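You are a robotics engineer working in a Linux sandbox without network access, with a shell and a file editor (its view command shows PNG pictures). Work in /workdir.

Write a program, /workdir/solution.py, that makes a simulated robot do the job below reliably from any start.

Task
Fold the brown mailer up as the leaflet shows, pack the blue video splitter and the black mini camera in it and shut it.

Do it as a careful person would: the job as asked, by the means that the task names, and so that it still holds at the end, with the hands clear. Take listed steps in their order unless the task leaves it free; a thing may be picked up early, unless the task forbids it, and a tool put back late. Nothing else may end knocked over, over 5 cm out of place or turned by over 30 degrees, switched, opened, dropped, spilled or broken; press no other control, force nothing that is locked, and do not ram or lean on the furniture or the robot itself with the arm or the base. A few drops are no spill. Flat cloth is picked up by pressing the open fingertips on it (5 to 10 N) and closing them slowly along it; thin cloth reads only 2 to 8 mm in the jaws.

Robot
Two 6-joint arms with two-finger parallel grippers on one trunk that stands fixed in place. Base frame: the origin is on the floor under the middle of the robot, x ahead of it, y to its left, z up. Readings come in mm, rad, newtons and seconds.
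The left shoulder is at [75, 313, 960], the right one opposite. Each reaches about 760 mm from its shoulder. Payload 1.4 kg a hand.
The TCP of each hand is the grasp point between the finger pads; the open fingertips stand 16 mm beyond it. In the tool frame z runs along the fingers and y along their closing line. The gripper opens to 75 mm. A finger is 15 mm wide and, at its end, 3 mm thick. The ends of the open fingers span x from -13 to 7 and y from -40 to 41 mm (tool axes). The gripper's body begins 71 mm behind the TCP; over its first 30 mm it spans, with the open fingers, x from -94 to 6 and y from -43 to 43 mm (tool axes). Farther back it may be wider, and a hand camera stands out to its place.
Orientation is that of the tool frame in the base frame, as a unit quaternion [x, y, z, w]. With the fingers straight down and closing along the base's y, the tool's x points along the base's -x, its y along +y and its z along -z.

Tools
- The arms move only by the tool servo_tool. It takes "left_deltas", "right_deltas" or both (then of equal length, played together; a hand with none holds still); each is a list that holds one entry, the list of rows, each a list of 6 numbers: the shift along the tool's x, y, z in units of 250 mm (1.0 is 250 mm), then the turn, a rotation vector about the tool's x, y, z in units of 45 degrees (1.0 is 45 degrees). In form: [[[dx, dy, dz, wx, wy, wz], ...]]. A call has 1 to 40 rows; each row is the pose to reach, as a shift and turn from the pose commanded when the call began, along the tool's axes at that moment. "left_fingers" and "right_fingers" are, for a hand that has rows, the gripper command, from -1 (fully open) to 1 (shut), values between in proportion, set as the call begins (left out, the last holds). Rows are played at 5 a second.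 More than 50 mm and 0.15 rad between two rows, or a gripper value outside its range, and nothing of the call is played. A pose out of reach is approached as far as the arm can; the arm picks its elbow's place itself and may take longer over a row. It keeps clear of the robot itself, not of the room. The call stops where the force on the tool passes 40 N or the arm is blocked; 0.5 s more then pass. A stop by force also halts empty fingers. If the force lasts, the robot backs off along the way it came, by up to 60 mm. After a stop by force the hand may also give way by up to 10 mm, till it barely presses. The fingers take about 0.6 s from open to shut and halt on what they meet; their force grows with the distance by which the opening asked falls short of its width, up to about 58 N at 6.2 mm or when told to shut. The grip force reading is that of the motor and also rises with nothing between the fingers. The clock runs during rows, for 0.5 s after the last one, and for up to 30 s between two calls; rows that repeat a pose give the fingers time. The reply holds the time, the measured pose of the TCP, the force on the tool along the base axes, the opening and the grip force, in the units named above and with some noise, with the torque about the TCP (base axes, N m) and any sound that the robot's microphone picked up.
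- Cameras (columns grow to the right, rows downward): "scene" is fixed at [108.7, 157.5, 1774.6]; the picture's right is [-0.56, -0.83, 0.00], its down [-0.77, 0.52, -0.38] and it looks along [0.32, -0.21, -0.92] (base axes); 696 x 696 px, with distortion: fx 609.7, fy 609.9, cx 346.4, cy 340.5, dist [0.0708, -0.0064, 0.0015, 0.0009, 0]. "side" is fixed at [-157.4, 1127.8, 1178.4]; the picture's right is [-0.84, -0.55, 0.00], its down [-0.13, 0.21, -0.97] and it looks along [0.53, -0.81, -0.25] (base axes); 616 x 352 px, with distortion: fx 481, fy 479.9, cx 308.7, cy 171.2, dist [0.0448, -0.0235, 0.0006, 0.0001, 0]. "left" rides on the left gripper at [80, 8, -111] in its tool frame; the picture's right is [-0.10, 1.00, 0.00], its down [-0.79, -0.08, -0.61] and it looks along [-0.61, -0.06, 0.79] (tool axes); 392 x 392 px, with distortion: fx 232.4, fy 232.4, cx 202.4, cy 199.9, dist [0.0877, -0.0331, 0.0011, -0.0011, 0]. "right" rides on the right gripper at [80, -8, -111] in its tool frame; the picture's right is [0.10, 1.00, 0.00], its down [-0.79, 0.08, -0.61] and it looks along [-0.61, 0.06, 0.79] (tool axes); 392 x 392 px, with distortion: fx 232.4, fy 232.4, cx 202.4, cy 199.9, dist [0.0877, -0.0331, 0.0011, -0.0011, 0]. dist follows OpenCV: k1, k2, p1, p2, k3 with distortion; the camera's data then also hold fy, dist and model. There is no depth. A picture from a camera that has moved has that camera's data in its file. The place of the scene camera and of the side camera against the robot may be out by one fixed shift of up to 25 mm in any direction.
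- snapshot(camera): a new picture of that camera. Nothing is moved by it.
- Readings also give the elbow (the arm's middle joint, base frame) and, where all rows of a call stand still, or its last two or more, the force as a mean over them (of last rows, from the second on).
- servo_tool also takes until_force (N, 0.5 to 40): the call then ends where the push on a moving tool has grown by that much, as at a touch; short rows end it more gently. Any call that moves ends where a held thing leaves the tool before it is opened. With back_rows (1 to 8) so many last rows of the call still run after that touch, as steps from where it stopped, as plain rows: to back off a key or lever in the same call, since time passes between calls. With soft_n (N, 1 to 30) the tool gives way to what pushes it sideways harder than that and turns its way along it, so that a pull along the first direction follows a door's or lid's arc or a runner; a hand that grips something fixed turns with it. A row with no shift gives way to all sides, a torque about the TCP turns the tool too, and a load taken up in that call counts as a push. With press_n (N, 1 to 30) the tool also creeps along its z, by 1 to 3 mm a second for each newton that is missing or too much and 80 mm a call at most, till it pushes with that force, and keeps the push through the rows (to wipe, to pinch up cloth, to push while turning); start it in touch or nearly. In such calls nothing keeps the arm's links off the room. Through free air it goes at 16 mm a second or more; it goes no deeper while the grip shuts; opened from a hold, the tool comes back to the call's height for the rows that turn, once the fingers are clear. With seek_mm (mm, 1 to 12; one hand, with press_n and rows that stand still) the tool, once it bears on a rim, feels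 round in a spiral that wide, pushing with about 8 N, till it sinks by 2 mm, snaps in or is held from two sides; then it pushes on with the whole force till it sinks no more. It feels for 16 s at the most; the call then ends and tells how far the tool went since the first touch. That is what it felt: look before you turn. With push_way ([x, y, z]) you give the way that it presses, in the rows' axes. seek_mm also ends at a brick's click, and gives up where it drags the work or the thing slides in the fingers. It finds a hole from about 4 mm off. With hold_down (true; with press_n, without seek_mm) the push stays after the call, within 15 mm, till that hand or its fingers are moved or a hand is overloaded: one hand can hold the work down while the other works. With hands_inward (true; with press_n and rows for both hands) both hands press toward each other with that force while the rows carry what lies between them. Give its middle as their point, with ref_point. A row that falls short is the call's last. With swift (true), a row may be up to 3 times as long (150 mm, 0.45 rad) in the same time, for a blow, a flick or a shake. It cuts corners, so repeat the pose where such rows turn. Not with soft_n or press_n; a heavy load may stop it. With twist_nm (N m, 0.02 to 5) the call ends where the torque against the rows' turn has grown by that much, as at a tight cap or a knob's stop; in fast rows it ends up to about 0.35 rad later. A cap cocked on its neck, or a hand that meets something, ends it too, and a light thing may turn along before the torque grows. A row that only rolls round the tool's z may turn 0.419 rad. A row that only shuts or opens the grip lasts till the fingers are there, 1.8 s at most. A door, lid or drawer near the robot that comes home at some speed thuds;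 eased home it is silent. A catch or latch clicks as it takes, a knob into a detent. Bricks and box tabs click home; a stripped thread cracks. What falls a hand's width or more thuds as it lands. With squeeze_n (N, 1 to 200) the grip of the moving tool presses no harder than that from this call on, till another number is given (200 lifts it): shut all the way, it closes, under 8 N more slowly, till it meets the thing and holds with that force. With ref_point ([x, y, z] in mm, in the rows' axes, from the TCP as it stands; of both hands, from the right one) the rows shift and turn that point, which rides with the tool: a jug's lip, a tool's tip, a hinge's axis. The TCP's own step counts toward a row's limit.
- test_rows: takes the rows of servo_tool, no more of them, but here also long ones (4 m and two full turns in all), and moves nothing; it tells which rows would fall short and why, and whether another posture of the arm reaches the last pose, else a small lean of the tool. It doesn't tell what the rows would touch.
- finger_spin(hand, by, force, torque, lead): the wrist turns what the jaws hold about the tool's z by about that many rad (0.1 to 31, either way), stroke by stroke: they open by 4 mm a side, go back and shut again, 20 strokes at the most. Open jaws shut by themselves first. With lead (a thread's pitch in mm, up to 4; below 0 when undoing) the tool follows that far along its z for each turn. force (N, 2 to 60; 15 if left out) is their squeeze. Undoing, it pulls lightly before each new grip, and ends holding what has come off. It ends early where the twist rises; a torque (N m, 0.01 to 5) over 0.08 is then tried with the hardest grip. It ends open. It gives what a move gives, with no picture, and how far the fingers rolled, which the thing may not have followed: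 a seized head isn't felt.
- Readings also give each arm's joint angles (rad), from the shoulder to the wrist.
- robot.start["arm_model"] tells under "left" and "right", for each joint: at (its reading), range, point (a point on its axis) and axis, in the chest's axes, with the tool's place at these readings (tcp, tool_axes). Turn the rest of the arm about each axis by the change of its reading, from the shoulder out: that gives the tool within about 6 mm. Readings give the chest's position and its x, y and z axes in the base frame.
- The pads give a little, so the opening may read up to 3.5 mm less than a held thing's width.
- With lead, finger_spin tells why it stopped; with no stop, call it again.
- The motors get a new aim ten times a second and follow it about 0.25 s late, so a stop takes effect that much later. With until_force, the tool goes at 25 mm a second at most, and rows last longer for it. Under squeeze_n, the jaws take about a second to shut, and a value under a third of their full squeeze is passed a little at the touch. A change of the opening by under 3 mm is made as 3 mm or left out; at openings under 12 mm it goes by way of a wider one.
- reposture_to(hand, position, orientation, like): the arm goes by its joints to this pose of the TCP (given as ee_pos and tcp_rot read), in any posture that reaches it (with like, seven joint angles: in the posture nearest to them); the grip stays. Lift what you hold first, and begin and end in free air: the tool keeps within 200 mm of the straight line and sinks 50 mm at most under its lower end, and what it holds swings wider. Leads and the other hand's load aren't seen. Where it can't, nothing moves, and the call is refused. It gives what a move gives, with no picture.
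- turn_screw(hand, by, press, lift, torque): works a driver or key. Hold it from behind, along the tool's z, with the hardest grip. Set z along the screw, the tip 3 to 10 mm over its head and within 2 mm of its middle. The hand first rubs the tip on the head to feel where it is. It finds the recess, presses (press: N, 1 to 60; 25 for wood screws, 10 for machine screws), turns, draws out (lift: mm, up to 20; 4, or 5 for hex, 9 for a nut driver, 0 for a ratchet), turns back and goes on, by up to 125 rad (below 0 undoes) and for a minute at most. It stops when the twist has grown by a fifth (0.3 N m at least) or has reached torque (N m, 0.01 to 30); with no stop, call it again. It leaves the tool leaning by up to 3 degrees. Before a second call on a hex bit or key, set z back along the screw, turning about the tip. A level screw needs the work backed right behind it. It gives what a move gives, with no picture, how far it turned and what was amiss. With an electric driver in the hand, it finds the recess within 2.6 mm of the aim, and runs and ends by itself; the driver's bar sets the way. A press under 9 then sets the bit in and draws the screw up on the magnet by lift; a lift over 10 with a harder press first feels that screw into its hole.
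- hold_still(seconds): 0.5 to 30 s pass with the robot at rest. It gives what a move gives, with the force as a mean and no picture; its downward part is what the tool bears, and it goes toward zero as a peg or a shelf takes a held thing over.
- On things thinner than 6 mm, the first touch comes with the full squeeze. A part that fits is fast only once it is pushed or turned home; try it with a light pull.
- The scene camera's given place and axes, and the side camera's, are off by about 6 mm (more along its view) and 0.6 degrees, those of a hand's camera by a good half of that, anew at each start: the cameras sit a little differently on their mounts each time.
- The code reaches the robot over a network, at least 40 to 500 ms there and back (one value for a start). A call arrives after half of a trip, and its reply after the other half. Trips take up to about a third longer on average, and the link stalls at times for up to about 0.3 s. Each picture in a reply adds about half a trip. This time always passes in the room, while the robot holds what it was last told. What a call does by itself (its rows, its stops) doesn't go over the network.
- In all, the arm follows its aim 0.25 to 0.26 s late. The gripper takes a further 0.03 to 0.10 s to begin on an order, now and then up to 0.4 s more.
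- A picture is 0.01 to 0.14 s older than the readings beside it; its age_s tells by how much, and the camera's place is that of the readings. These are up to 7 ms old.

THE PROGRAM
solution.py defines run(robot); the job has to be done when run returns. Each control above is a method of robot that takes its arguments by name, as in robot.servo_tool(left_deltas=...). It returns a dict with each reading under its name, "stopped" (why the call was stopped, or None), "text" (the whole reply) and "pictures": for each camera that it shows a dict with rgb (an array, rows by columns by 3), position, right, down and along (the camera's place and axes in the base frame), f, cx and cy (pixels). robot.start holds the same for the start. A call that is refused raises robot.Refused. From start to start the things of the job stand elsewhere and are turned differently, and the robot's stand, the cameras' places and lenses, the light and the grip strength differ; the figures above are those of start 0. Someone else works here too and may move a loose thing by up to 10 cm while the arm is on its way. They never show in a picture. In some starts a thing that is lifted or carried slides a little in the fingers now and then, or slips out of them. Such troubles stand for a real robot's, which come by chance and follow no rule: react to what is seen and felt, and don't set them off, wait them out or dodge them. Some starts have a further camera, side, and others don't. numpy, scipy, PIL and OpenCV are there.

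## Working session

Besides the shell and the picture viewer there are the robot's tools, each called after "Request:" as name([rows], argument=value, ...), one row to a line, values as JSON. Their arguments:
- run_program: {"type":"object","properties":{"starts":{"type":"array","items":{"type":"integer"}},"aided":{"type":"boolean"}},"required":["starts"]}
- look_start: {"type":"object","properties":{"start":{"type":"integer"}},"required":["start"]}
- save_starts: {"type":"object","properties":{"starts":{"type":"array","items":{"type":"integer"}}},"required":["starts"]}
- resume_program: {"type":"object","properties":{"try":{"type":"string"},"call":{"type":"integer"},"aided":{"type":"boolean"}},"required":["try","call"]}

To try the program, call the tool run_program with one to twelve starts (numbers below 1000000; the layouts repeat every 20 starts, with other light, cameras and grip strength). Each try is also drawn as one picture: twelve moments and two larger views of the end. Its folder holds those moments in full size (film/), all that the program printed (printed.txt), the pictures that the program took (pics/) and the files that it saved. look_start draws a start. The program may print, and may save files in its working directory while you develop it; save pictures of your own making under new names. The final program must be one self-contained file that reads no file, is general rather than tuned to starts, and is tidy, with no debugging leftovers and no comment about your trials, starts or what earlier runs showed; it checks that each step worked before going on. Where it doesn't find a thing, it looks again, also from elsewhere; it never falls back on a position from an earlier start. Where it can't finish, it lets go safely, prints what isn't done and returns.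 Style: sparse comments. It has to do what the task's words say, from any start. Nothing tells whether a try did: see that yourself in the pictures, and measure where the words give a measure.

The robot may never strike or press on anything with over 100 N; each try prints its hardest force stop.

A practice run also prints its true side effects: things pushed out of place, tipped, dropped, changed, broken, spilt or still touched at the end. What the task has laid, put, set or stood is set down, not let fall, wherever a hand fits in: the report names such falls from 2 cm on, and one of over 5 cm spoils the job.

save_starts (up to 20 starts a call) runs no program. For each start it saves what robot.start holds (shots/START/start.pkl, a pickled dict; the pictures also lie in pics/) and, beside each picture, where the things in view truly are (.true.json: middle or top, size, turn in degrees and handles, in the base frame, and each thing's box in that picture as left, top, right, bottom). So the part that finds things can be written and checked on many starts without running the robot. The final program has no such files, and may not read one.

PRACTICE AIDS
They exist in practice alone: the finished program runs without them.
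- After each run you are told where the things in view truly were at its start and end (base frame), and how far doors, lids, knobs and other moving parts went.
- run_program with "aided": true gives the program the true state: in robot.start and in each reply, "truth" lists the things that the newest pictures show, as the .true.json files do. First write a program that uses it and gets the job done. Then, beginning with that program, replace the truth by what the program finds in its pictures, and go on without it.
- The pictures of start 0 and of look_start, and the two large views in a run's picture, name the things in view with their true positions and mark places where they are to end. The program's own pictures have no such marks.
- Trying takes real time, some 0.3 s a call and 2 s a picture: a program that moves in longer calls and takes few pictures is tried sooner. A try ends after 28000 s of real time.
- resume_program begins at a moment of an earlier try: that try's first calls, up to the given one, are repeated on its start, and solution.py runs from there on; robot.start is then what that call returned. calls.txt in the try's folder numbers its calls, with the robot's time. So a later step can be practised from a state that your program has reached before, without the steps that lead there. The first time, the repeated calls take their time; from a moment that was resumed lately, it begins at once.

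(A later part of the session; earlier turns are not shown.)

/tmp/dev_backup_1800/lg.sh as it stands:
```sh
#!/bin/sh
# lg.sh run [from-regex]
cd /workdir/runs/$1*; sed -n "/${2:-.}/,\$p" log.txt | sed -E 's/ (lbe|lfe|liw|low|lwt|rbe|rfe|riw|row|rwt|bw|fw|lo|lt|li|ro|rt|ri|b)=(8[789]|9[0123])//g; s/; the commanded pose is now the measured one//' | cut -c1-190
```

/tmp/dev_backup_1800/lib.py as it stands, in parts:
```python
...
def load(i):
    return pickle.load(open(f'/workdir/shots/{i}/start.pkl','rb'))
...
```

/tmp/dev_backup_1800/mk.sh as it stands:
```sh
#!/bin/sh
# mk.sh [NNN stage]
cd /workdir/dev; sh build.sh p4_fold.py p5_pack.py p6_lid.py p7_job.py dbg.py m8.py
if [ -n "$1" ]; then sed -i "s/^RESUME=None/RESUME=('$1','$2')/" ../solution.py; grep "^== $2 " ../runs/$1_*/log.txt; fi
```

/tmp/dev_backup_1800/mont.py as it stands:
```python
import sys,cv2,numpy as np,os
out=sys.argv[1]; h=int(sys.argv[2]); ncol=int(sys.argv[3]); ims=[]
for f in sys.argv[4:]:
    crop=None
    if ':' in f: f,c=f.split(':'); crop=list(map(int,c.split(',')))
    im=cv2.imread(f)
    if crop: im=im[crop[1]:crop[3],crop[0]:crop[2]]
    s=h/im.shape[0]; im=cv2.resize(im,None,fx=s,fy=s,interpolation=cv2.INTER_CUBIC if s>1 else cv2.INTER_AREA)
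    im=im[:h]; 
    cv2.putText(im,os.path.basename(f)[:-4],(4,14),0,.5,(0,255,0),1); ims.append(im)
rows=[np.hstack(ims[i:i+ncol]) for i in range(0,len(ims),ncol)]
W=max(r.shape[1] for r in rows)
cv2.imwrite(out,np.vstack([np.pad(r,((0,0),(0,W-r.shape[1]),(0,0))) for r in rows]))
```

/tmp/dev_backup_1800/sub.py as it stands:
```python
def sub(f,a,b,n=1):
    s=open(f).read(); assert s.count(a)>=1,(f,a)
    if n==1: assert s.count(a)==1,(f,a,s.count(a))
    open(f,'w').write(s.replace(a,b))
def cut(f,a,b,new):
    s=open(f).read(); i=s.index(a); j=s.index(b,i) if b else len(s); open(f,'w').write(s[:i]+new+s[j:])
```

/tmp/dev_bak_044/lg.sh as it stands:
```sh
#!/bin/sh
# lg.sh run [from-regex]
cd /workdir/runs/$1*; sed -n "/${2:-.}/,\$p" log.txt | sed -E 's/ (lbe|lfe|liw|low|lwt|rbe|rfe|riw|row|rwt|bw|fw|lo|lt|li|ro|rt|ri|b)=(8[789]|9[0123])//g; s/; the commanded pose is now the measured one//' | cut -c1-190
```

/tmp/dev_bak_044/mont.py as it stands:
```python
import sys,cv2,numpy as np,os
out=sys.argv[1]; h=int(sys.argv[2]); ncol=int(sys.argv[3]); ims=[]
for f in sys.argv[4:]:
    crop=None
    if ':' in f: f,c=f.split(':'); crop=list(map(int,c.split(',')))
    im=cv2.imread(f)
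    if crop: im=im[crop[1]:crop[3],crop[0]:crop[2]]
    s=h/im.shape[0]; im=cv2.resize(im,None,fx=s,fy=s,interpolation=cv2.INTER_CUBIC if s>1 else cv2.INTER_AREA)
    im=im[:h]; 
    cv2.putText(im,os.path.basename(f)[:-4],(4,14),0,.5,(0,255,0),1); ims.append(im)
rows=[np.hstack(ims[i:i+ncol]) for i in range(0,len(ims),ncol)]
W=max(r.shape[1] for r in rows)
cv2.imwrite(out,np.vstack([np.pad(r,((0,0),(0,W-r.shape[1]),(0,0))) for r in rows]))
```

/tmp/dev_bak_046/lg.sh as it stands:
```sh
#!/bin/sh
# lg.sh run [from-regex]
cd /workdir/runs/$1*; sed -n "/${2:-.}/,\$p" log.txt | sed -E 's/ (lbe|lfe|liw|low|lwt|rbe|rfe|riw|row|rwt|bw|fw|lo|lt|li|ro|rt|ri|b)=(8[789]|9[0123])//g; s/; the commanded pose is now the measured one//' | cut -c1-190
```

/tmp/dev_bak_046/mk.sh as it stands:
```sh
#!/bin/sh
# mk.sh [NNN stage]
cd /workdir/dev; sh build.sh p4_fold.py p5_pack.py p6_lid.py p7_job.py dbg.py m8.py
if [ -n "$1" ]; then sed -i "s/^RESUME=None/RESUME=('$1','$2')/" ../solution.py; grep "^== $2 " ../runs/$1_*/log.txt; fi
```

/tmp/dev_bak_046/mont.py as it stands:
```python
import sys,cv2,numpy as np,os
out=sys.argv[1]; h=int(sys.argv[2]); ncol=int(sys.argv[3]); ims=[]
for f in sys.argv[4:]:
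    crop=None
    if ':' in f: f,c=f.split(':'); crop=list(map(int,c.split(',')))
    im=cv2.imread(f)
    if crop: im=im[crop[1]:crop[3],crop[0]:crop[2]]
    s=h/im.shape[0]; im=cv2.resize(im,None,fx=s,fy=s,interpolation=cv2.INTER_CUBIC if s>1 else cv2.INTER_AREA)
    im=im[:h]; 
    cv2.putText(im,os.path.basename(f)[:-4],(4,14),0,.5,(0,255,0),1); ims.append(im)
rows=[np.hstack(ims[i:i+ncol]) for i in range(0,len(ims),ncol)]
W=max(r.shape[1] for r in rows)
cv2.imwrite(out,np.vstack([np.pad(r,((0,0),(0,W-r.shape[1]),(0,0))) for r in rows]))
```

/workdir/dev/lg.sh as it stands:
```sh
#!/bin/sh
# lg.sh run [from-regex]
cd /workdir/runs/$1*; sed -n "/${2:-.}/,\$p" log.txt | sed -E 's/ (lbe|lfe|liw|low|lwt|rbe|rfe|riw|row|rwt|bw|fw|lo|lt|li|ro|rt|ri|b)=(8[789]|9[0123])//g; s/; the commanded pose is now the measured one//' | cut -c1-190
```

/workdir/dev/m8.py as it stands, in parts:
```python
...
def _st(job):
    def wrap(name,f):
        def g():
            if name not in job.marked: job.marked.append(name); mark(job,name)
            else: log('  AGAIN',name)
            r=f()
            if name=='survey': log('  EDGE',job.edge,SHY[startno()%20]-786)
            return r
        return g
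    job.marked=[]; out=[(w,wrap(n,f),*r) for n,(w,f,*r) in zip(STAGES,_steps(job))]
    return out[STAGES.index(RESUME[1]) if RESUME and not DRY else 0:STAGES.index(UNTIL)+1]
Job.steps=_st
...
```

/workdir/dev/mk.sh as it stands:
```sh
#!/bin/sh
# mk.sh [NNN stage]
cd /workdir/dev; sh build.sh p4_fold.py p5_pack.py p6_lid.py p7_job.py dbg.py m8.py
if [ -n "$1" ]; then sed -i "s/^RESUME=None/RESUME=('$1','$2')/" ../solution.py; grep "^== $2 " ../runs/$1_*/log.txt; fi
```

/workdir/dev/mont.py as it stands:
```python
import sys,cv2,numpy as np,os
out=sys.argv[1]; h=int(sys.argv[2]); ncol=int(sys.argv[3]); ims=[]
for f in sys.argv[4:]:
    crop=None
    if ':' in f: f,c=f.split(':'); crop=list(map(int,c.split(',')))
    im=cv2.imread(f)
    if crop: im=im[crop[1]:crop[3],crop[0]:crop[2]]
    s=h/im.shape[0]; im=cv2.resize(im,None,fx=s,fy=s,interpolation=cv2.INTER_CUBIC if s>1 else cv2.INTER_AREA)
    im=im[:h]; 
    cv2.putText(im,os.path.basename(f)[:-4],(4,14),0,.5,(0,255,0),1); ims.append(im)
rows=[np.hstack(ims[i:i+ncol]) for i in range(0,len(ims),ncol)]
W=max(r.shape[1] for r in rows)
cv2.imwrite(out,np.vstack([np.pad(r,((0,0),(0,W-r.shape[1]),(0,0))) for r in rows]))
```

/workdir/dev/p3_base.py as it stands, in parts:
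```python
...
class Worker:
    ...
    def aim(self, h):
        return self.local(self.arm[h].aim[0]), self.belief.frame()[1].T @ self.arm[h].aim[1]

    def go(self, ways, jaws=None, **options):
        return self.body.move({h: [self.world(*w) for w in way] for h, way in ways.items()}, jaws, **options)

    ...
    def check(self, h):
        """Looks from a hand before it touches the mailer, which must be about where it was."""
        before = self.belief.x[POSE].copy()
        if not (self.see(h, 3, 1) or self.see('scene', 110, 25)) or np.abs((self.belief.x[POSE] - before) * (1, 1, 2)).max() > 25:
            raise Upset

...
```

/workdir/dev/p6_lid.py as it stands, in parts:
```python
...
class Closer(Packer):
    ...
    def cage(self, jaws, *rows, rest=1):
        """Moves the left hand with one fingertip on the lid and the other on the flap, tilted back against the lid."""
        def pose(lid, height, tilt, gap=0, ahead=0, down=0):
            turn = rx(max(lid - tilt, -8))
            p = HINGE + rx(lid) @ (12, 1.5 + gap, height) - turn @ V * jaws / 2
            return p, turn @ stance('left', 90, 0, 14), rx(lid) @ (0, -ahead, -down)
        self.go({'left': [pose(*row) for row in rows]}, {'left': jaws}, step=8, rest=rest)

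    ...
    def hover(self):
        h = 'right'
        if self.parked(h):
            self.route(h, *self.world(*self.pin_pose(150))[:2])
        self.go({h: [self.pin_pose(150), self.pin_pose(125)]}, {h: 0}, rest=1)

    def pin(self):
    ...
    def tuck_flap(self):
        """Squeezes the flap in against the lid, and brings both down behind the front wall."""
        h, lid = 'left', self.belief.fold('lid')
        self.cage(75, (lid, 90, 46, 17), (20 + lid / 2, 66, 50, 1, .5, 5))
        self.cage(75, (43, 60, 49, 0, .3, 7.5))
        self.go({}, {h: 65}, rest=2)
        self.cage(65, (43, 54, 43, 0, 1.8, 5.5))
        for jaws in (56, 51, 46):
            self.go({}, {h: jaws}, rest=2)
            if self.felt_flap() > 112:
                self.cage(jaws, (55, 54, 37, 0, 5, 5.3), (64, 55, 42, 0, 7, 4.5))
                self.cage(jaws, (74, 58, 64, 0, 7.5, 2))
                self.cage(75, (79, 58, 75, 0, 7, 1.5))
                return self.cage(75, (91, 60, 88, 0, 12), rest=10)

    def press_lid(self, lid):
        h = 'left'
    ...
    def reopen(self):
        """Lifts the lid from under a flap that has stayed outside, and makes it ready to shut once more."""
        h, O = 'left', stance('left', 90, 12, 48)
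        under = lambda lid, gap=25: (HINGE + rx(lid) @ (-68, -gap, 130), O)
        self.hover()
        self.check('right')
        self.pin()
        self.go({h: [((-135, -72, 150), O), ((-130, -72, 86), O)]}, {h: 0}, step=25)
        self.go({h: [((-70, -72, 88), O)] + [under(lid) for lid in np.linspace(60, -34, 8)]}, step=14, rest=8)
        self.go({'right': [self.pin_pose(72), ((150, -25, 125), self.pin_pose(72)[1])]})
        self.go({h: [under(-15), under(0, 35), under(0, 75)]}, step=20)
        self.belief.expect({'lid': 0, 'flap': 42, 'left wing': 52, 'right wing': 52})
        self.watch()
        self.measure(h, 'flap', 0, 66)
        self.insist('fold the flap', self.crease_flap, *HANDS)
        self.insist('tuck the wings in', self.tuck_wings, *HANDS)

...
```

Request:
resume_program(try="059_start2029", call=319, aided=true)

```text
start 2029: the program ran to its end; ended at 875 s after 106 calls; force stops 0; side effects: none; picture: runs/061_start2029/film.png
truly, at the start (base frame, mm): brown mailer middle [308.0, -63.0, 741.0], turned -76.0 degrees; blue video splitter middle [556.0, -280.0, 750.0], turned -16.0 degrees; brown mailer inside top [312.0, -62.0, 743.0], turned -76.0 degrees; black mini camera middle [437.0, 182.0, 751.0], turned 137.0 degrees; folded work shorts middle [358.0, 428.0, 764.0], turned -89.0 degrees; folded work shorts middle [352.0, 419.0, 748.0], turned -91.0 degrees; brown mailer right inner wall middle [362.0, -273.0, 741.0], turned to 0.0 degrees (shut 90.0, open 0.0); brown mailer left inner wall middle [254.0, 147.0, 741.0], turned to 0.0 degrees (shut 90.0, open 0.0); brown mailer right front ear middle [252.0, -213.0, 741.0], turned to -0.0 degrees (shut 90.0, open 0.0); brown mailer right wall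 top middle [353.0, -237.0, 741.0], turned to 0.0 degrees (shut 90.0, open 0.0); brown mailer left wall top middle [263.0, 111.0, 741.0], turned to 0.0 degrees (shut 90.0, open 0.0); top tool cabinet drawer middle [501.0, -750.0, 872.0], slid to 0.0 (shut 0.0, open 375.0); brown mailer right outer wall middle [344.0, -201.0, 741.0], turned to -0.0 degrees (shut 90.0, open 0.0); brown mailer left back ear middle [364.0, 87.0, 741.0], turned to 0.0 degrees (shut 90.0, open 0.0); brown mailer left outer wall middle [273.0, 75.0, 741.0], turned to -0.0 degrees (shut 90.0, open 0.0); second tool cabinet drawer middle [501.0, -750.0, 779.0], slid to 0.0 (shut 0.0, open 375.0)
truly, at the end (base frame, mm): folded work shorts middle [358.0, 428.0, 764.0], turned -89.0 degrees; folded work shorts middle [352.0, 419.0, 748.0], turned -91.0 degrees; brown mailer right wall top middle [372.0, -141.0, 809.0], turned to 93.0 degrees (shut 90.0, open 0.0); top tool cabinet drawer middle [501.0, -750.0, 872.0], slid to 0.0 (shut 0.0, open 375.0); brown mailer right outer wall middle [372.0, -144.0, 776.0], turned to 89.6 degrees (shut 90.0, open 0.0); brown mailer right lid wing middle [372.0, -133.0, 786.0], turned to 88.1 degrees (shut 90.0, open 0.0); brown mailer right inner wall middle [372.0, -138.0, 776.0], turned to 87.4 degrees (shut 90.0, open 0.0)
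truly, parts that move: brown mailer right inner wall turns from 90 (shut) to 0 (open) degrees: 0 at the start, 0 to 91 on the way, 87.4 at the end; brown mailer left inner wall turns from 90 (shut) to 0 (open) degrees: 0 at the start, 0 to 91.1 on the way, 91.1 at the end; brown mailer right front ear turns from 90 (shut) to 0 (open) degrees: -0 at the start, -0 to 89.8 on the way, 89.8 at the end; brown mailer right wall top turns from 90 (shut) to 0 (open) degrees: 0 at the start, 0 to 94 on the way, 93 at the end; brown mailer left wall top turns from 90 (shut) to 0 (open) degrees: 0 at the start, 0 to 88.5 on the way, 88.3 at the end; top tool cabinet drawer slides from 0 (shut) to 375 (open) mm: 0 at the start, 0 to 0 on the way, 0 at the end; brown mailer right outer wall turns from 90 (shut) to 0 (open) degrees: -0 at the start, -0 to 90.4 on the way, 89.6 at the end; brown mailer left back ear turns from 90 (shut) to 0 (open) degrees: 0 at the start, 0 to 89.5 on the way, 89.5 at the end
The mailer is packed and shut.
```

```bash
cd /workdir/dev; sh lg.sh 061_start2029 | cut -c1-200 | head -150
```

```text
== shut call 319 wall 0
hover:4 #320 646s R 124,7,122 e-1,-1,-3 F0,-1,-0 w0/36 l=41 llw=88 rlw=88 tf=48 @382,-17,-91
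  see right OK 97 117 pose 387.2,-14.5,-91.0 moved -1.2,1.2,-0.4 f=90 l=42 f=48 lw=88 rw=88
  CHOSE right ('lid', 'flap') 42,48 true 41,48
pin:2 #323 652s R 105,7,71 e2,-1,1 F2,-1,7 w0/36 l=41 llw=88 rlw=88 tf=48 @382,-17,-91
pin:3 #324 654s R 108,6,68 e4,-2,-3 F1,-1,22 w0/36 l=40 llw=88 rlw=88 tf=48 @382,-17,-91
pin:7 #325 656s L -89,-18,217 e1,2,2 F1,2,1 w75/0 l=40 llw=88 rlw=88 tf=48 @382,-17,-91
cage:6 #326 660s L 11,-34,181 e-1,-1,-0 F-3,-2,-1 w75/0 l=40 llw=88 rlw=88 tf=48 @382,-17,-91
  see left OK 109 137 pose 386.4,-15.7,-90.7 moved -0.8,-1.3,0.3 f=90 l=42 f=48 lw=88 rw=88
_bad:6 #329 664s L -1,-9,200 e-1,1,-0 F-0,-1,-2 w0/44 l=40 llw=88 rlw=88 tf=48 @382,-17,-91
_bad:7 #331 675s L -0,-28,74 e-0,3,-0 F1,3,12 w0/44 l=87 llw=89 rlw=88 tf=39 @382,-17,-91
_bad:8 #332 678s L -1,11,150 e-1,0,-1 F-5,-7,-2 w0/44 l=68 llw=89 rlw=88 tf=42 @382,-17,-91
press_lid:10 #333 680s L -1,10,151 e-1,-0,-1 F0,-1,0 w75/0 l=67 llw=89 rlw=88 tf=42 @382,-17,-91
press_lid:11 #334 682s L -89,-20,216 e1,0,1 F3,3,2 w75/0 l=67 llw=89 rlw=88 tf=42 @382,-17,-91
press_lid:12 #335 684s R 105,7,72 e2,-1,0 F-1,2,-1 w0/36 l=67 llw=89 rlw=88 tf=42 @382,-17,-91
hover:4 #336 686s R 126,9,123 e1,1,-2 F1,0,2 w0/36 l=67 llw=89 rlw=88 tf=42 @382,-17,-91
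  see right OK 131 187 pose 389.0,-14.2,-90.1 moved 2.6,1.5,0.6 f=90 l=49 f=55 lw=88 rw=88
  CHOSE right ('lid', 'flap') 49,55 true 67,42
route:14 #339 692s L -216,-141,245 e-2,-1,-0 F2,2,0 w75/0 l=67 llw=89 rlw=88 tf=42 @382,-17,-91
park:6 #340 694s L -486,-190,244 e-2,0,-1 F2,-2,-1 w75/0 l=67 llw=89 rlw=88 tf=42 @382,-17,-91
route:14 #341 696s R 189,-140,245 e3,-2,0 F-1,2,-1 w75/0 l=67 llw=89 rlw=88 tf=42 @382,-17,-91
park:6 #342 699s R 460,-189,243 e4,-1,-2 F-2,-3,-2 w75/0 rlw=88 @382,-17,-91
  see scene OK 296 360 pose 387.2,-17.0,-90.4 moved -1.7,-2.7,-0.2 f=90 l=72 f=45 lw=88 rw=88
  CHOSE scene ('lid', 'flap') 72,45 true nan,nan
unpark:1 #344 702s R 183,-136,244 e-1,-0,-1 F1,-3,-1 w75/0 l=67 llw=89 rlw=88 tf=42 @382,-17,-91
route:14 #345 704s R 137,7,147 e2,-1,-3 F-1,-0,1 w75/0 l=67 llw=89 rlw=88 tf=42 @382,-17,-91
hover:4 #346 706s R 127,7,120 e2,-1,-5 F1,1,1 w0/40 l=67 llw=89 rlw=88 tf=42 @382,-17,-91
  see right OK 144 199 pose 387.0,-14.4,-89.8 moved -0.2,2.5,0.5 f=90 l=69 f=45 lw=88 rw=88
pin:2 #349 711s R 104,6,71 e0,-2,1 F2,1,8 w0/40 l=67 llw=89 rlw=89 tf=42 @382,-17,-91
pin:3 #350 713s R 106,5,69 e3,-3,-2 F1,-1,23 w0/40 l=67 llw=89 rlw=89 tf=42 @382,-17,-91
unpark:1 #351 716s L -212,-137,243 e3,-0,-2 F-0,0,-0 w75/0 l=67 llw=89 rlw=89 tf=42 @382,-17,-91
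pin:7 #352 718s L -90,-20,214 e0,0,-1 F2,1,-0 w75/0 l=67 llw=89 rlw=89 tf=42 @382,-17,-91
reopen:7 #353 721s L -131,-75,86 e-1,-3,-0 F-1,-0,3 w0/32 l=67 llw=89 rlw=89 tf=42 @382,-17,-91
reopen:8 #354 729s L -78,112,191 e-10,1,-1 F-3,-4,-0 w0/32 l=-18 llw=59 riw=86 rlw=75 rwt=94 tf=57 @394,-15,-96 tilt 2
reopen:9 #355 732s R 151,-25,125 e1,0,-0 F-0,3,-0 w0/40 l=-9 llw=59 riw=86 rlw=59 tf=51 @405,-19,-102
reopen:10 #356 734s L -67,-15,200 e1,1,0 F1,5,0 w0/33 l=6 llw=59 riw=86 rlw=59 tf=49 @386,-37,-95
watch:2 #357 737s L -151,-0,214 e-1,-0,-1 F-0,-2,-1 w68/0 | R 150,-1,214 e0,-1,-1 F0,-3,-2 w68/0 l=6 llw=59 riw=86 rlw=59 tf=49 @386,-37,-95
  see left OK 304 352 pose 394.0,-33.9,-94.0 moved 7.0,-19.4,-4.1 f=90 l=6 f=42 lw=52 rw=56
  see left OK 312 361 pose 394.3,-34.9,-94.1 moved 0.3,-1.0,-0.1 f=90 l=5 f=55 lw=52 rw=57
  MEASURE left flap 55 true 49
route:14 #360 742s R 105,-25,103 e0,-1,-2 F1,-0,1 w45/0 l=4 llw=59 riw=86 rlw=59 tf=54 @386,-36,-95
  see right OK 103 141 pose 393.3,-36.4,-93.9 moved -1.1,-1.5,0.2 f=90 l=5 f=55 lw=52 rw=57
take_wall:3 #363 746s R 108,-9,48 e3,-1,-2 F1,-2,2 w45/0 l=4 llw=59 riw=86 rlw=59 tf=54 @386,-36,-95
take_wall:4 #364 748s R 107,-9,48 e2,-1,-2 F0,-1,1 w9/58 l=2 llw=59 rlw=76 tf=54 @386,-39,-94
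crease_fla:3 #365 750s R 108,-9,47 e3,-1,-3 F-0,-1,9 w9/59 l=2 llw=59 rlw=76 tf=54 @386,-39,-94
route:14 #366 755s L -93,-25,221 e1,-1,-3 F1,1,1 w56/0 l=2 llw=59 rlw=76 tf=54 @386,-39,-94
crease_fla:7 #367 756s L -53,19,198 e-1,-1,-2 F-4,-3,1 w56/0 l=2 llw=59 rlw=76 tf=54 @386,-39,-94
crease_fla:8 #368 758s L -51,23,203 e1,3,3 F-2,0,0 w2/58 l=3 llw=59 rlw=76 tf=58 @386,-39,-94
crease_fla:10 #369 761s L -55,92,172 e-3,4,1 F0,-2,4 w2/58 l=-31 llw=59 rlw=59 tf=114 @386,-39,-94
crease_fla:11 #370 764s L -52,34,207 e0,1,4 F2,2,-1 w2/58 | R 107,-8,48 e2,-0,-2 F1,-1,2 w9/58 l=-0 llw=59 rlw=59 tf=56 @386,-39,-94
crease_fla:12 #371 765s L -52,33,205 e-0,0,1 F1,3,-2 w22/0 | R 107,-8,48 e2,-0,-2 F1,-1,0 w35/0 l=-0 llw=59 rlw=59 tf=56 @386,-39,-94
crease_fla:13 #372 766s L -90,-3,235 e1,1,4 F1,3,1 w22/0 | R 103,-24,107 e-2,1,2 F-1,2,-1 w35/0 l=-0 llw=59 rlw=59 tf=56 @386,-39,-94
watch:2 #373 771s L -151,-2,215 e-1,-2,-0 F-0,-4,-1 w68/0 | R 152,1,214 e2,1,-1 F-1,-3,-1 w68/0 l=-0 llw=59 rlw=59 tf=56 @386,-39,-94
  see left OK 287 314 pose 394.2,-37.6,-93.8 moved 0.9,-1.2,0.1 f=90 f=52 lw=52 rw=57
  see left OK 298 323 pose 394.2,-37.8,-93.9 moved -0.0,-0.2,-0.1 f=90 f=60 lw=52 rw=56
  MEASURE left flap 60 true 56
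watch:2 #376 775s L -151,-1,214 e-1,-1,-1 F-1,-4,-1 w68/0 | R 151,-0,214 e1,-0,-1 F-1,-3,-1 w68/0 l=-0 llw=59 rlw=59 tf=56 @386,-39,-94
  see left OK 340 362 pose 393.4,-38.4,-93.6 moved -0.8,-0.6,0.2 f=90 f=59 lw=61 rw=56
  CHOSE left ('lid', 'left wing') -2,61 true -0,59
  see right OK 297 332 pose 394.3,-38.8,-92.7 moved 0.9,-0.4,0.9 f=90 l=-3 f=59 lw=61 rw=53
  CHOSE right ('lid', 'right wing') -3,53 true -0,59
tuck_wings:8 #381 784s L -123,61,217 e-2,0,0 F-0,-3,0 w68/0 l=-0 llw=59 rlw=59 tf=56 @386,-39,-94
tuck_wings:8 #382 788s R 122,61,215 e1,-0,-1 F-0,-5,-2 w68/0 l=-0 llw=59 rlw=59 tf=56 @386,-39,-94
tuck_wings:9 #383 789s L -122,62,165 e-1,1,-1 F-1,-1,1 w68/0 | R 123,62,165 e2,1,-1 F0,-1,1 w68/0 l=-0 llw=59 rlw=59 tf=56 @386,-39,-94
squeeze_wi:1 #384 792s L -89,61,164 e2,-0,1 F-3,-3,-0 w69/1 | R 89,62,165 e-2,1,2 F-0,0,2 w68/0 l=-0 llw=70 rlw=68 tf=56 @386,-39,-94
squeeze_wi:1 #385 793s L -68,55,159 e7,-4,1 F-3,-4,1 w69/0 | R 71,54,157 e-4,-5,-1 F3,-1,1 w68/0 l=4 llw=108 rlw=105 tf=56 @386,-39,-94
squeeze_wi:1 #386 796s L -68,17,137 e5,-10,-5 F-1,3,-0 w69/0 | R 70,18,136 e-3,-9,-5 F2,3,1 w68/0 l=27 llw=105 rlw=102 tf=56 @386,-39,-94
squeeze_wi:1 #387 798s L -67,2,127 e5,-5,-2 F0,2,0 w68/0 | R 70,1,126 e-2,-6,-3 F2,2,-0 w68/0 l=32 llw=104 rlw=98 tf=56 @385,-38,-94
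squeeze_wi:1 #388 800s L -70,-15,111 e2,-1,-0 F-0,2,1 w68/1 | R 68,-16,109 e-3,-2,-2 F2,-0,3 w68/0 l=47 llw=103 rlw=98 tf=56 @381,-36,-93
tuck_wings:18 #389 805s L -99,-31,81 e-1,-0,-3 F-0,0,2 w68/0 | R 99,-32,79 e2,-1,-5 F1,1,1 w68/0 l=68 llw=89 rlw=89 tf=56 @378,-36,-93
tuck_wings:19 #390 807s L -132,-16,196 e-0,-1,-0 F-2,-1,-3 w68/0 | R 131,-15,197 e-0,-1,0 F0,-0,-1 w68/0 l=41 llw=88 rlw=88 tf=56 @378,-36,-93
  see scene OK 319 324 pose 383.6,-36.2,-92.9 moved -10.7,2.6,-0.2 f=90 l=43 f=59 lw=85 rw=87
watch:2 #392 810s L -150,-1,214 e0,-1,-1 F0,-3,-0 w68/0 | R 150,0,213 e0,0,-2 F-1,-2,-1 w68/0 l=41 llw=88 rlw=88 tf=56 @378,-36,-93
  see left OK 299 351 pose 383.2,-35.8,-92.7 moved -0.5,0.4,0.2 f=90 l=42 f=57 lw=87 rw=87
  CHOSE left ('lid', 'left wing') 42,87 true 41,88
  see right OK 267 285 pose 383.0,-35.4,-92.8 moved -0.2,0.4,-0.0 f=90 l=42 f=57 lw=87 rw=85
  CHOSE right ('lid', 'right wing') 42,85 true 41,88
  AGAIN shut
hover:4 #397 818s R 124,6,121 e-1,-2,-4 F1,1,1 w0/42 l=41 llw=88 rlw=88 tf=56 @378,-36,-93
  see right OK 124 143 pose 383.2,-34.1,-93.2 moved 0.2,1.3,-0.5 f=90 l=43 f=54 lw=88 rw=88
  CHOSE right ('lid', 'flap') 43,54 true 41,56
pin:2 #400 824s R 104,7,70 e1,-1,0 F1,-0,6 w0/42 l=41 llw=88 rlw=88 tf=56 @378,-36,-93
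pin:3 #401 826s R 107,6,67 e4,-2,-4 F1,1,21 w0/42 l=41 llw=88 rlw=88 tf=56 @378,-36,-93
pin:7 #402 828s L -89,-20,216 e1,-0,1 F0,1,1 w75/0 l=41 llw=88 rlw=88 tf=56 @378,-36,-93
cage:6 #403 832s L 10,-36,181 e-2,-2,0 F-4,-4,-1 w75/0 l=40 llw=88 rlw=88 tf=56 @378,-36,-93
  see left OK 109 137 pose 382.7,-35.1,-92.7 moved -0.5,-1.0,0.5 f=90 l=42 f=54 lw=88 rw=88
cage:6 #406 837s L 11,-12,120 e-1,8,-7 F-3,-5,1 w75/0 l=41 llw=88 rlw=88 tf=92 @378,-36,-93
cage:6 #407 838s L 11,-3,107 e-1,15,-12 F4,2,2 w75/1 l=46 llw=88 rlw=88 tf=107 @378,-36,-93
tuck_flap:5 #408 840s L 11,4,107 e-1,22,-12 F2,1,2 w65/1 l=43 llw=88 rlw=88 tf=122 @378,-36,-93
cage:6 #409 842s L 12,-2,103 e-0,7,-7 F2,3,2 w65/2 l=46 llw=88 rlw=88 tf=119 @378,-36,-93
tuck_flap:8 #410 844s L 12,2,103 e-0,11,-7 F0,-0,1 w55/3 l=46 llw=88 rlw=88 tf=130 @378,-36,-93
  felt 131
cage:6 #411 846s L 13,-9,78 e1,7,-6 F1,4,4 w56/4 l=67 llw=89 rlw=88 tf=129 @378,-36,-93
cage:6 #412 847s L 12,-11,83 e-0,13,1 F-2,-2,7 w56/6 l=65 llw=89 rlw=88 tf=128 @378,-36,-93
cage:6 #413 849s L 12,-21,77 e-0,14,-3 F-2,-3,5 w75/0 l=76 llw=89 rlw=88 tf=101 @378,-36,-93
cage:6 #414 852s L 11,-23,68 e-1,16,-0 F0,-1,12 w75/1 l=87 llw=89 rlw=88 tf=93 @378,-36,-93
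press_lid:10 #415 854s L 12,-22,69 e0,17,1 F0,1,3 w75/0 l=87 llw=89 rlw=88 tf=93 @378,-36,-93
press_lid:11 #416 857s L -91,-19,214 e-1,1,-1 F3,4,2 w75/0 l=87 llw=89 rlw=88 tf=93 @378,-36,-93
press_lid:12 #417 859s R 104,9,74 e0,1,2 F-1,1,0 w0/42 l=87 llw=89 rlw=88 tf=93 @378,-36,-93
hover:4 #418 861s R 128,9,122 e2,1,-3 F0,0,2 w0/42 l=87 llw=89 rlw=88 tf=93 @378,-36,-93
  see right OK 295 319 pose 383.6,-33.6,-92.7 moved 0.9,1.6,0.1 f=90 l=92 f=89 lw=88 rw=88
  CHOSE right ('lid', 'flap') 92,89 true 87,93
route:14 #421 867s L -228,-146,245 e-1,-2,-0 F2,2,1 w75/0 l=87 llw=89 rlw=88 tf=93 @378,-36,-93
park:6 #422 869s L -497,-210,241 e-3,-3,-4 F2,-1,-2 w75/0 l=87 llw=89 rlw=88 tf=93 @378,-36,-93
route:14 #423 872s R 173,-128,246 e0,-2,1 F0,1,-0 w75/0 l=87 llw=89 rlw=88 tf=93 @378,-36,-93
park:6 #424 874s R 447,-162,244 e2,1,-1 F-2,-1,-2 w75/0 rlw=88 @378,-36,-93
  see scene OK 372 375 pose 385.9,-36.0,-92.5 moved 2.3,-2.5,0.1 f=90 l=92 f=89 lw=88 rw=88
  see scene OK 351 356 pose 385.7,-36.0,-92.6 moved -0.2,-0.0,-0.0 f=91 l=91 f=89 lw=88 rw=88
  MEASURE scene lid 91 true nan
== end call 425 wall 343
```

```bash
cd /workdir/runs; for d in 0[45]*_start*; do [ -f $d/log.txt ] && grep -q "== end" $d/log.txt && grep -E "^(shut:2[0-9]|shut:19)" $d/log.txt | tail -1 | sed -E "s/.* l=([0-9-]+) .*tf=([0-9]+).*/\1,\2/" ; done | sort | uniq -c | sort -k2 | tr '\n' ' '; cd 061_start2029; ls fit* | tr '\n' ' '; python3 ../../dev/mont.py /tmp/a.png 520 3 pics/*_right.png >/dev/null 2>&1; ls pics | tr '\n' ' '
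```

```text
      1 23,71      69 91,88       1 shut:23 #280 494s R 105,9,72 e1,1,0 F-1,4,-0 w0/40   fit322_right.png fit328_left.png fit338_right.png fit343_scene.png fit348_right.png fit359_left.png fit362_right.png fit375_left.png fit378_left.png fit380_right.png fit391_scene.png fit394_left.png fit396_right.png fit399_right.png fit405_left.png fit420_right.png fit425_scene.png 368_right.json 368_right.png 371_right.json 371_right.png 377_left.json 377_left.png 388_right.json 388_right.png 393_scene.json 393_scene.png 398_right.json 398_right.png 410_left.json 410_left.png 413_right.json 413_right.png 426_left.json 426_left.png 430_left.json 430_left.png 432_right.json 432_right.png 443_scene.json 443_scene.png 446_left.json 446_left.png 448_right.json 448_right.png 451_right.json 451_right.png 457_left.json 457_left.png 473_right.json 473_right.png 478_scene.json 478_scene.png 
```

```bash
cd /workdir/runs/061_start2029; python3 ../../dev/mont.py /tmp/a.png 520 3 pics/371_right.png pics/430_left.png pics/432_right.png pics/451_right.png pics/473_right.png ../059_start2029/fit343_right.png; python3 - <<'E'
import pickle
R=pickle.load(open('log.pkl','rb'))
last={}
for r in R:
    t=r['r'].get('truth',[]); t=t['things'] if isinstance(t,dict) else t
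    s=[(x['name'][-8:],x['centre'],x['yaw']) for x in t if x['name'].endswith(('splitter','camera')) or x['name']=='brown mailer']
    if len(s)>1 and s!=last: print(r['n'],s); last=s
E
```

```text
320 [('n mailer', [382.0, -17.0, 741.0], -91.0), ('splitter', [401.0, -45.0, 753.0], 90.0), ('i camera', [399.0, 42.0, 754.0], 89.0)]
338 [('n mailer', [382.0, -17.0, 741.0], -91.0), ('splitter', [401.0, -45.0, 753.0], 90.0)]
354 [('n mailer', [394.0, -15.0, 745.0], -96.0), ('splitter', [409.0, -45.0, 756.0], 84.0)]
355 [('n mailer', [405.0, -19.0, 741.0], -102.0), ('splitter', [419.0, -51.0, 753.0], 79.0)]
356 [('n mailer', [386.0, -37.0, 741.0], -95.0), ('splitter', [403.0, -67.0, 753.0], 86.0)]
359 [('n mailer', [386.0, -37.0, 741.0], -95.0), ('splitter', [403.0, -67.0, 753.0], 86.0), ('i camera', [406.0, 19.0, 754.0], 85.0)]
360 [('n mailer', [386.0, -36.0, 741.0], -95.0), ('splitter', [403.0, -66.0, 753.0], 86.0), ('i camera', [407.0, 20.0, 754.0], 85.0)]
364 [('n mailer', [386.0, -39.0, 741.0], -94.0), ('splitter', [403.0, -69.0, 753.0], 87.0), ('i camera', [405.0, 18.0, 754.0], 86.0)]
368 [('n mailer', [386.0, -39.0, 742.0], -94.0), ('splitter', [403.0, -69.0, 753.0], 87.0), ('i camera', [405.0, 18.0, 754.0], 86.0)]
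369 [('n mailer', [386.0, -39.0, 741.0], -94.0), ('splitter', [403.0, -69.0, 753.0], 87.0), ('i camera', [406.0, 18.0, 754.0], 86.0)]
370 [('n mailer', [386.0, -39.0, 742.0], -94.0), ('splitter', [403.0, -69.0, 753.0], 87.0), ('i camera', [406.0, 18.0, 754.0], 86.0)]
371 [('n mailer', [386.0, -39.0, 741.0], -94.0), ('splitter', [403.0, -69.0, 753.0], 87.0), ('i camera', [406.0, 18.0, 754.0], 86.0)]
386 [('n mailer', [386.0, -39.0, 741.0], -94.0), ('splitter', [403.0, -69.0, 753.0], 86.0), ('i camera', [406.0, 18.0, 754.0], 86.0)]
387 [('n mailer', [385.0, -38.0, 741.0], -94.0), ('splitter', [402.0, -69.0, 753.0], 86.0), ('i camera', [405.0, 18.0, 754.0], 86.0)]
388 [('n mailer', [381.0, -36.0, 741.0], -93.0), ('splitter', [398.0, -67.0, 753.0], 87.0), ('i camera', [400.0, 20.0, 754.0], 86.0)]
389 [('n mailer', [378.0, -36.0, 741.0], -93.0), ('splitter', [395.0, -66.0, 753.0], 87.0), ('i camera', [397.0, 21.0, 754.0], 86.0)]
```

View /tmp/a.png

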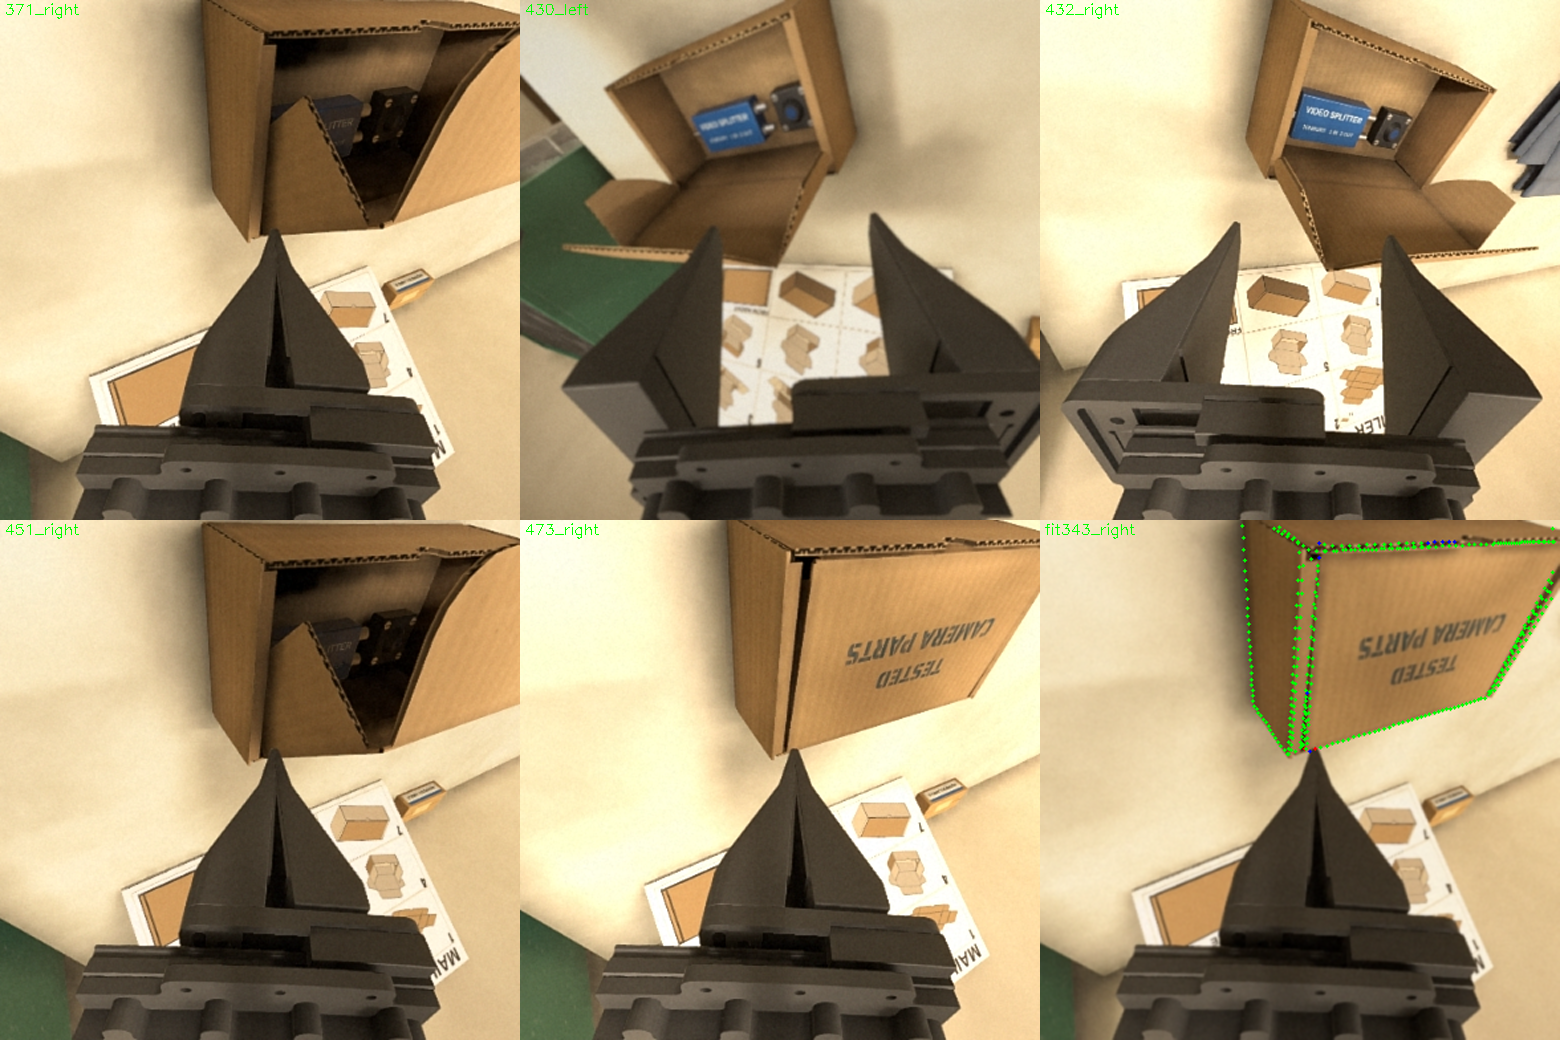

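```bash
cd /workdir/dev; cp tweak.py /tmp/tweak_bad.py; cat > tweak.py <<'E'
# job.work
def work():
    s=job; h='left'
    s.hover(); s.pin(); s.cage(75,(46,118,46,32)); s.check(h)
    s.cage(75,(87,70,87,25),(87,70,87,0,2))
    for f in (8,12,16,20):
        s.cage(75,(91,70,88,0,f),rest=8)
    p,O=s.aim(h); s.go({h:[(p,O)]},rest=1); s.go({h:[(p+20*Z,O)]},rest=5)
job.work=work
E
echo "{2029:('061','end')}" > resume.txt; sed -i "s/STAGES.index(RESUME\[1\]) if RESUME and not DRY/STAGES.index(RESUME[1]) if RESUME and not DRY/" m8.py; sh mk.sh
```

```text
(no output)
```

Request:
resume_program(try="061_start2029", call=425, aided=true)

```text
start 2029: the program ran to its end; ended at 917 s after 17 calls; force stops 0; side effects: post box right roll is still touched; picture: runs/062_start2029/film.png
truly, at the start (base frame, mm): brown mailer middle [308.0, -63.0, 741.0], turned -76.0 degrees; blue video splitter middle [556.0, -280.0, 750.0], turned -16.0 degrees; brown mailer inside top [312.0, -62.0, 743.0], turned -76.0 degrees; black mini camera middle [437.0, 182.0, 751.0], turned 137.0 degrees; folded work shorts middle [358.0, 428.0, 764.0], turned -89.0 degrees; folded work shorts middle [352.0, 419.0, 748.0], turned -91.0 degrees; brown mailer right inner wall middle [362.0, -273.0, 741.0], turned to 0.0 degrees (shut 90.0, open 0.0); brown mailer left inner wall middle [254.0, 147.0, 741.0], turned to 0.0 degrees (shut 90.0, open 0.0); brown mailer right front ear middle [252.0, -213.0, 741.0], turned to -0.0 degrees (shut 90.0, open 0.0); brown mailer right wall top middle [353.0, -237.0, 741.0], turned to 0.0 degrees (shut 90.0, open 0.0); brown mailer left wall top middle [263.0, 111.0, 741.0], turned to 0.0 degrees (shut 90.0, open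 0.0); top tool cabinet drawer middle [501.0, -750.0, 872.0], slid to 0.0 (shut 0.0, open 375.0); brown mailer right outer wall middle [344.0, -201.0, 741.0], turned to -0.0 degrees (shut 90.0, open 0.0); brown mailer left back ear middle [364.0, 87.0, 741.0], turned to 0.0 degrees (shut 90.0, open 0.0); brown mailer left outer wall middle [273.0, 75.0, 741.0], turned to -0.0 degrees (shut 90.0, open 0.0); second tool cabinet drawer middle [501.0, -750.0, 779.0], slid to 0.0 (shut 0.0, open 375.0)
truly, at the end (base frame, mm): brown mailer middle [378.0, -36.0, 741.0], turned -93.0 degrees; brown mailer right wall top middle [372.0, -140.0, 809.0], turned to 93.0 degrees (shut 90.0, open 0.0); brown mailer right lid wing middle [374.0, -133.0, 782.0], turned to 88.2 degrees (shut 90.0, open 0.0); brown mailer right outer wall middle [372.0, -144.0, 776.0], turned to 90.4 degrees (shut 90.0, open 0.0); brown mailer right inner wall middle [373.0, -137.0, 776.0], turned to 87.4 degrees (shut 90.0, open 0.0); brown mailer right front ear middle [339.0, -139.0, 774.0], turned to 90.0 degrees (shut 90.0, open 0.0); brown mailer lid middle [379.0, -36.0, 807.0], turned to 91.4 degrees (shut 90.0, open 0.0); brown mailer front wall middle [319.0, -32.0, 775.0], turned to 89.4 degrees (shut 90.0, open 0.0); brown mailer tuck flap middle [322.0, -33.0, 774.0], turned to 88.2 degrees (shut 90.0, open 0.0); brown mailer left wall top middle [384.0, 69.0, 810.0], turned to 88.2 degrees (shut 90.0, open 0.0); brown mailer back wall middle [437.0, -39.0, 776.0], turned to 90.9 degrees (shut 90.0, open 0.0); brown mailer left lid wing middle [385.0, 62.0, 782.0], turned to 89.1 degrees (shut 90.0, open 0.0); brown mailer left inner wall middle [384.0, 66.0, 776.0], turned to 91.2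 degrees (shut 90.0, open 0.0); brown mailer left outer wall middle [384.0, 73.0, 776.0], turned to 89.6 degrees (shut 90.0, open 0.0); leaflet middle [746.0, -76.0, 873.0], turned -92.0 degrees
truly, parts that move: brown mailer right inner wall turns from 90 (shut) to 0 (open) degrees: 0 at the start, 0 to 91 on the way, 87.4 at the end; brown mailer left inner wall turns from 90 (shut) to 0 (open) degrees: 0 at the start, 0 to 91.2 on the way, 91.2 at the end; brown mailer right front ear turns from 90 (shut) to 0 (open) degrees: -0 at the start, -0 to 90 on the way, 90 at the end; brown mailer right wall top turns from 90 (shut) to 0 (open) degrees: 0 at the start, 0 to 94 on the way, 93 at the end; brown mailer left wall top turns from 90 (shut) to 0 (open) degrees: 0 at the start, 0 to 88.5 on the way, 88.2 at the end; top tool cabinet drawer slides from 0 (shut) to 375 (open) mm: 0 at the start, 0 to 0 on the way, 0 at the end; brown mailer right outer wall turns from 90 (shut) to 0 (open) degrees: -0 at the start, -0 to 90.4 on the way, 90.4 at the end; brown mailer left back ear turns from 90 (shut) to 0 (open) degrees: 0 at the start, 0 to 0 on the way, 0 at the end
```

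```bash
cd /workdir/dev; sh lg.sh 062_start2029 | cut -c1-200 | head -50; cat ../runs/062_start2029/printed.txt | tail -5
```

```text
unpark:1 #426 877s R 170,-127,247 e0,1,2 F2,-2,-3 w75/0 l=87 llw=89 rlw=88 tf=93 @378,-36,-93
route:14 #427 879s R 136,7,147 e1,-1,-3 F-0,0,2 w75/0 l=87 llw=89 rlw=88 tf=93 @378,-36,-93
hover:4 #428 881s R 127,7,123 e2,-1,-2 F0,1,2 w0/44 l=87 llw=89 rlw=88 tf=93 @378,-36,-93
pin:2 #429 884s R 105,8,71 e2,-0,1 F2,-0,7 w0/44 l=87 llw=89 rlw=88 tf=93 @378,-36,-93
pin:3 #430 886s R 107,7,69 e3,-1,-2 F2,-0,22 w0/44 l=87 llw=89 rlw=88 tf=93 @378,-36,-93
unpark:1 #431 888s L -228,-144,245 e2,2,-0 F-1,1,0 w75/0 l=87 llw=89 rlw=88 tf=93 @378,-36,-93
pin:7 #432 891s L -89,-19,213 e1,1,-2 F-4,-6,-2 w75/0 l=87 llw=89 rlw=88 tf=93 @378,-36,-93
cage:6 #433 895s L 12,-42,175 e-0,-2,-1 F-3,-1,-1 w75/0 l=87 llw=89 rlw=88 tf=93 @378,-36,-93
  see left OK 120 123 pose 382.8,-33.4,-92.3 moved -2.9,2.7,0.3 f=91 l=85 f=89 lw=88 rw=88
cage:6 #436 901s L 9,-51,73 e-3,-2,-2 F-1,-0,4 w75/0 l=87 llw=89 rlw=88 tf=92 @378,-36,-93
cage:6 #437 904s L 8,-50,65 e-4,-2,-3 F3,2,7 w75/0 l=91 llw=89 rlw=88 tf=88 @378,-36,-93
cage:6 #438 907s L 8,-50,64 e-4,-2,-4 F2,1,10 w75/0 l=91 llw=89 rlw=88 tf=88 @378,-36,-93
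cage:6 #439 910s L 7,-50,63 e-5,-2,-4 F0,-1,13 w75/0 l=91 llw=89 rlw=88 tf=88 @378,-36,-93
cage:6 #440 912s L 7,-50,62 e-5,-2,-5 F1,-0,17 w75/0 l=91 llw=89 rlw=88 tf=88 @378,-36,-93
work:6 #441 914s L 8,-49,65 e-4,-1,-3 F1,-0,-0 w75/0 l=91 llw=89 rlw=88 tf=88 @378,-36,-93
work:6 #442 916s L 12,-50,88 e-0,-1,0 F-0,-0,-1 w75/0 l=91 llw=89 rlw=88 tf=88 @378,-36,-93
== end call 442 wall 409
```

```bash
cd /workdir/dev; cp /tmp/tweak_bad.py tweak.py; python3 - <<'E'
from sub import *
sub('p6_lid.py','''                return self.cage(75, (91, 60, 88, 0, 12), rest=10)
''','''                self.cage(75, (91, 60, 88, 0, 12), rest=10)
                return self.cage(75, (90, 62, 88, 8), (90, 85, 88, 8), (91, 85, 88), (91, 85, 88, 0, 12), rest=8)
''')
sub('p6_lid.py','np.linspace(60, -34, 8)','np.linspace(60, -30, 8)')
E
echo "{2029:('059','shut'),2033:('059','shut'),2053:('059','shut')}" > resume.txt; sh mk.sh; for i in 9 13; do timeout 500 python3 dry.py $i 2>&1 | grep -v -E "grip|ROUTE" | tail; done
```

```text
The mailer is packed and shut.
start 9 time 694 calls 311
The mailer is packed and shut.
start 13 time 699 calls 311
```

Request:
resume_program(try="059_start2033", call=340, aided=true)

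```text
start 2033: the program ran to its end; ended at 807 s after 81 calls; force stops 0; side effects: none; picture: runs/063_start2033/film.png
truly, at the start (base frame, mm): brown mailer middle [376.0, 4.0, 741.0], turned -97.0 degrees; blue video splitter middle [643.0, -294.0, 750.0], turned -82.0 degrees; brown mailer inside top [380.0, 3.0, 743.0], turned -97.0 degrees; black mini camera middle [660.0, 191.0, 751.0], turned 100.0 degrees; folded work shorts middle [408.0, 428.0, 764.0], turned -89.0 degrees; folded work shorts middle [402.0, 419.0, 748.0], turned -91.0 degrees; brown mailer left inner wall middle [403.0, 219.0, 741.0], turned to 0.0 degrees (shut 90.0, open 0.0); brown mailer right inner wall middle [348.0, -211.0, 741.0], turned to 0.0 degrees (shut 90.0, open 0.0); brown mailer left wall top middle [398.0, 182.0, 741.0], turned to 0.0 degrees (shut 90.0, open 0.0); brown mailer left front ear middle [301.0, 146.0, 741.0], turned to -0.0 degrees (shut 90.0, open 0.0); brown mailer right wall top middle [353.0, -175.0, 741.0], turned to 0.0 degrees (shut 90.0, open 0.0); brown mailer left outer wall middle [394.0, 145.0, 741.0], turned to -0.0 degrees (shut 90.0, open 0.0); brown mailer right outer wall middle [358.0, -137.0, 741.0], turned to -0.0 degrees (shut 90.0, open 0.0); brown mailer right front ear middle [268.0, -115.0, 741.0], turned to -0.0 degrees (shut 90.0, open 0.0); top tool cabinet drawer middle [551.0, -750.0, 872.0], slid to 0.0 (shut 0.0, open 375.0); brown mailer right back ear middle [450.0, -138.0, 741.0], turned to 0.0 degrees (shut 90.0, open 0.0)
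truly, at the end (base frame, mm): brown mailer middle [497.0, 47.0, 741.0], turned -105.0 degrees; blue video splitter middle [509.0, 10.0, 753.0], turned 67.0 degrees; brown mailer inside top [501.0, 46.0, 743.0], turned -105.0 degrees; black mini camera middle [526.0, 91.0, 754.0], turned 75.0 degrees; folded work shorts middle [408.0, 428.0, 764.0], turned -89.0 degrees; folded work shorts middle [402.0, 419.0, 748.0], turned -91.0 degrees
truly, parts that move: brown mailer left inner wall turns from 90 (shut) to 0 (open) degrees: 0 at the start, 0 to 106 on the way, 90 at the end; brown mailer right inner wall turns from 90 (shut) to 0 (open) degrees: 0 at the start, 0 to 111.9 on the way, 88.9 at the end; brown mailer left wall top turns from 90 (shut) to 0 (open) degrees: 0 at the start, 0 to 98 on the way, 88.7 at the end; brown mailer left front ear turns from 90 (shut) to 0 (open) degrees: -0 at the start, -75.6 to 172 on the way, 89.5 at the end; brown mailer right wall top turns from 90 (shut) to 0 (open) degrees: 0 at the start, 0 to 98.1 on the way, 90.5 at the end; brown mailer left outer wall turns from 90 (shut) to 0 (open) degrees: -0 at the start, -0.2 to 90.4 on the way, 89.6 at the end; brown mailer right outer wall turns from 90 (shut) to 0 (open) degrees: -0 at the start, -0.1 to 90.4 on the way, 89.6 at the end; brown mailer right front ear turns from 90 (shut) to 0 (open) degrees: -0 at the start, -75.6 to 172 on the way, 89.5 at the end
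Stopped at: fold the flap. Not done: shut the lid
```

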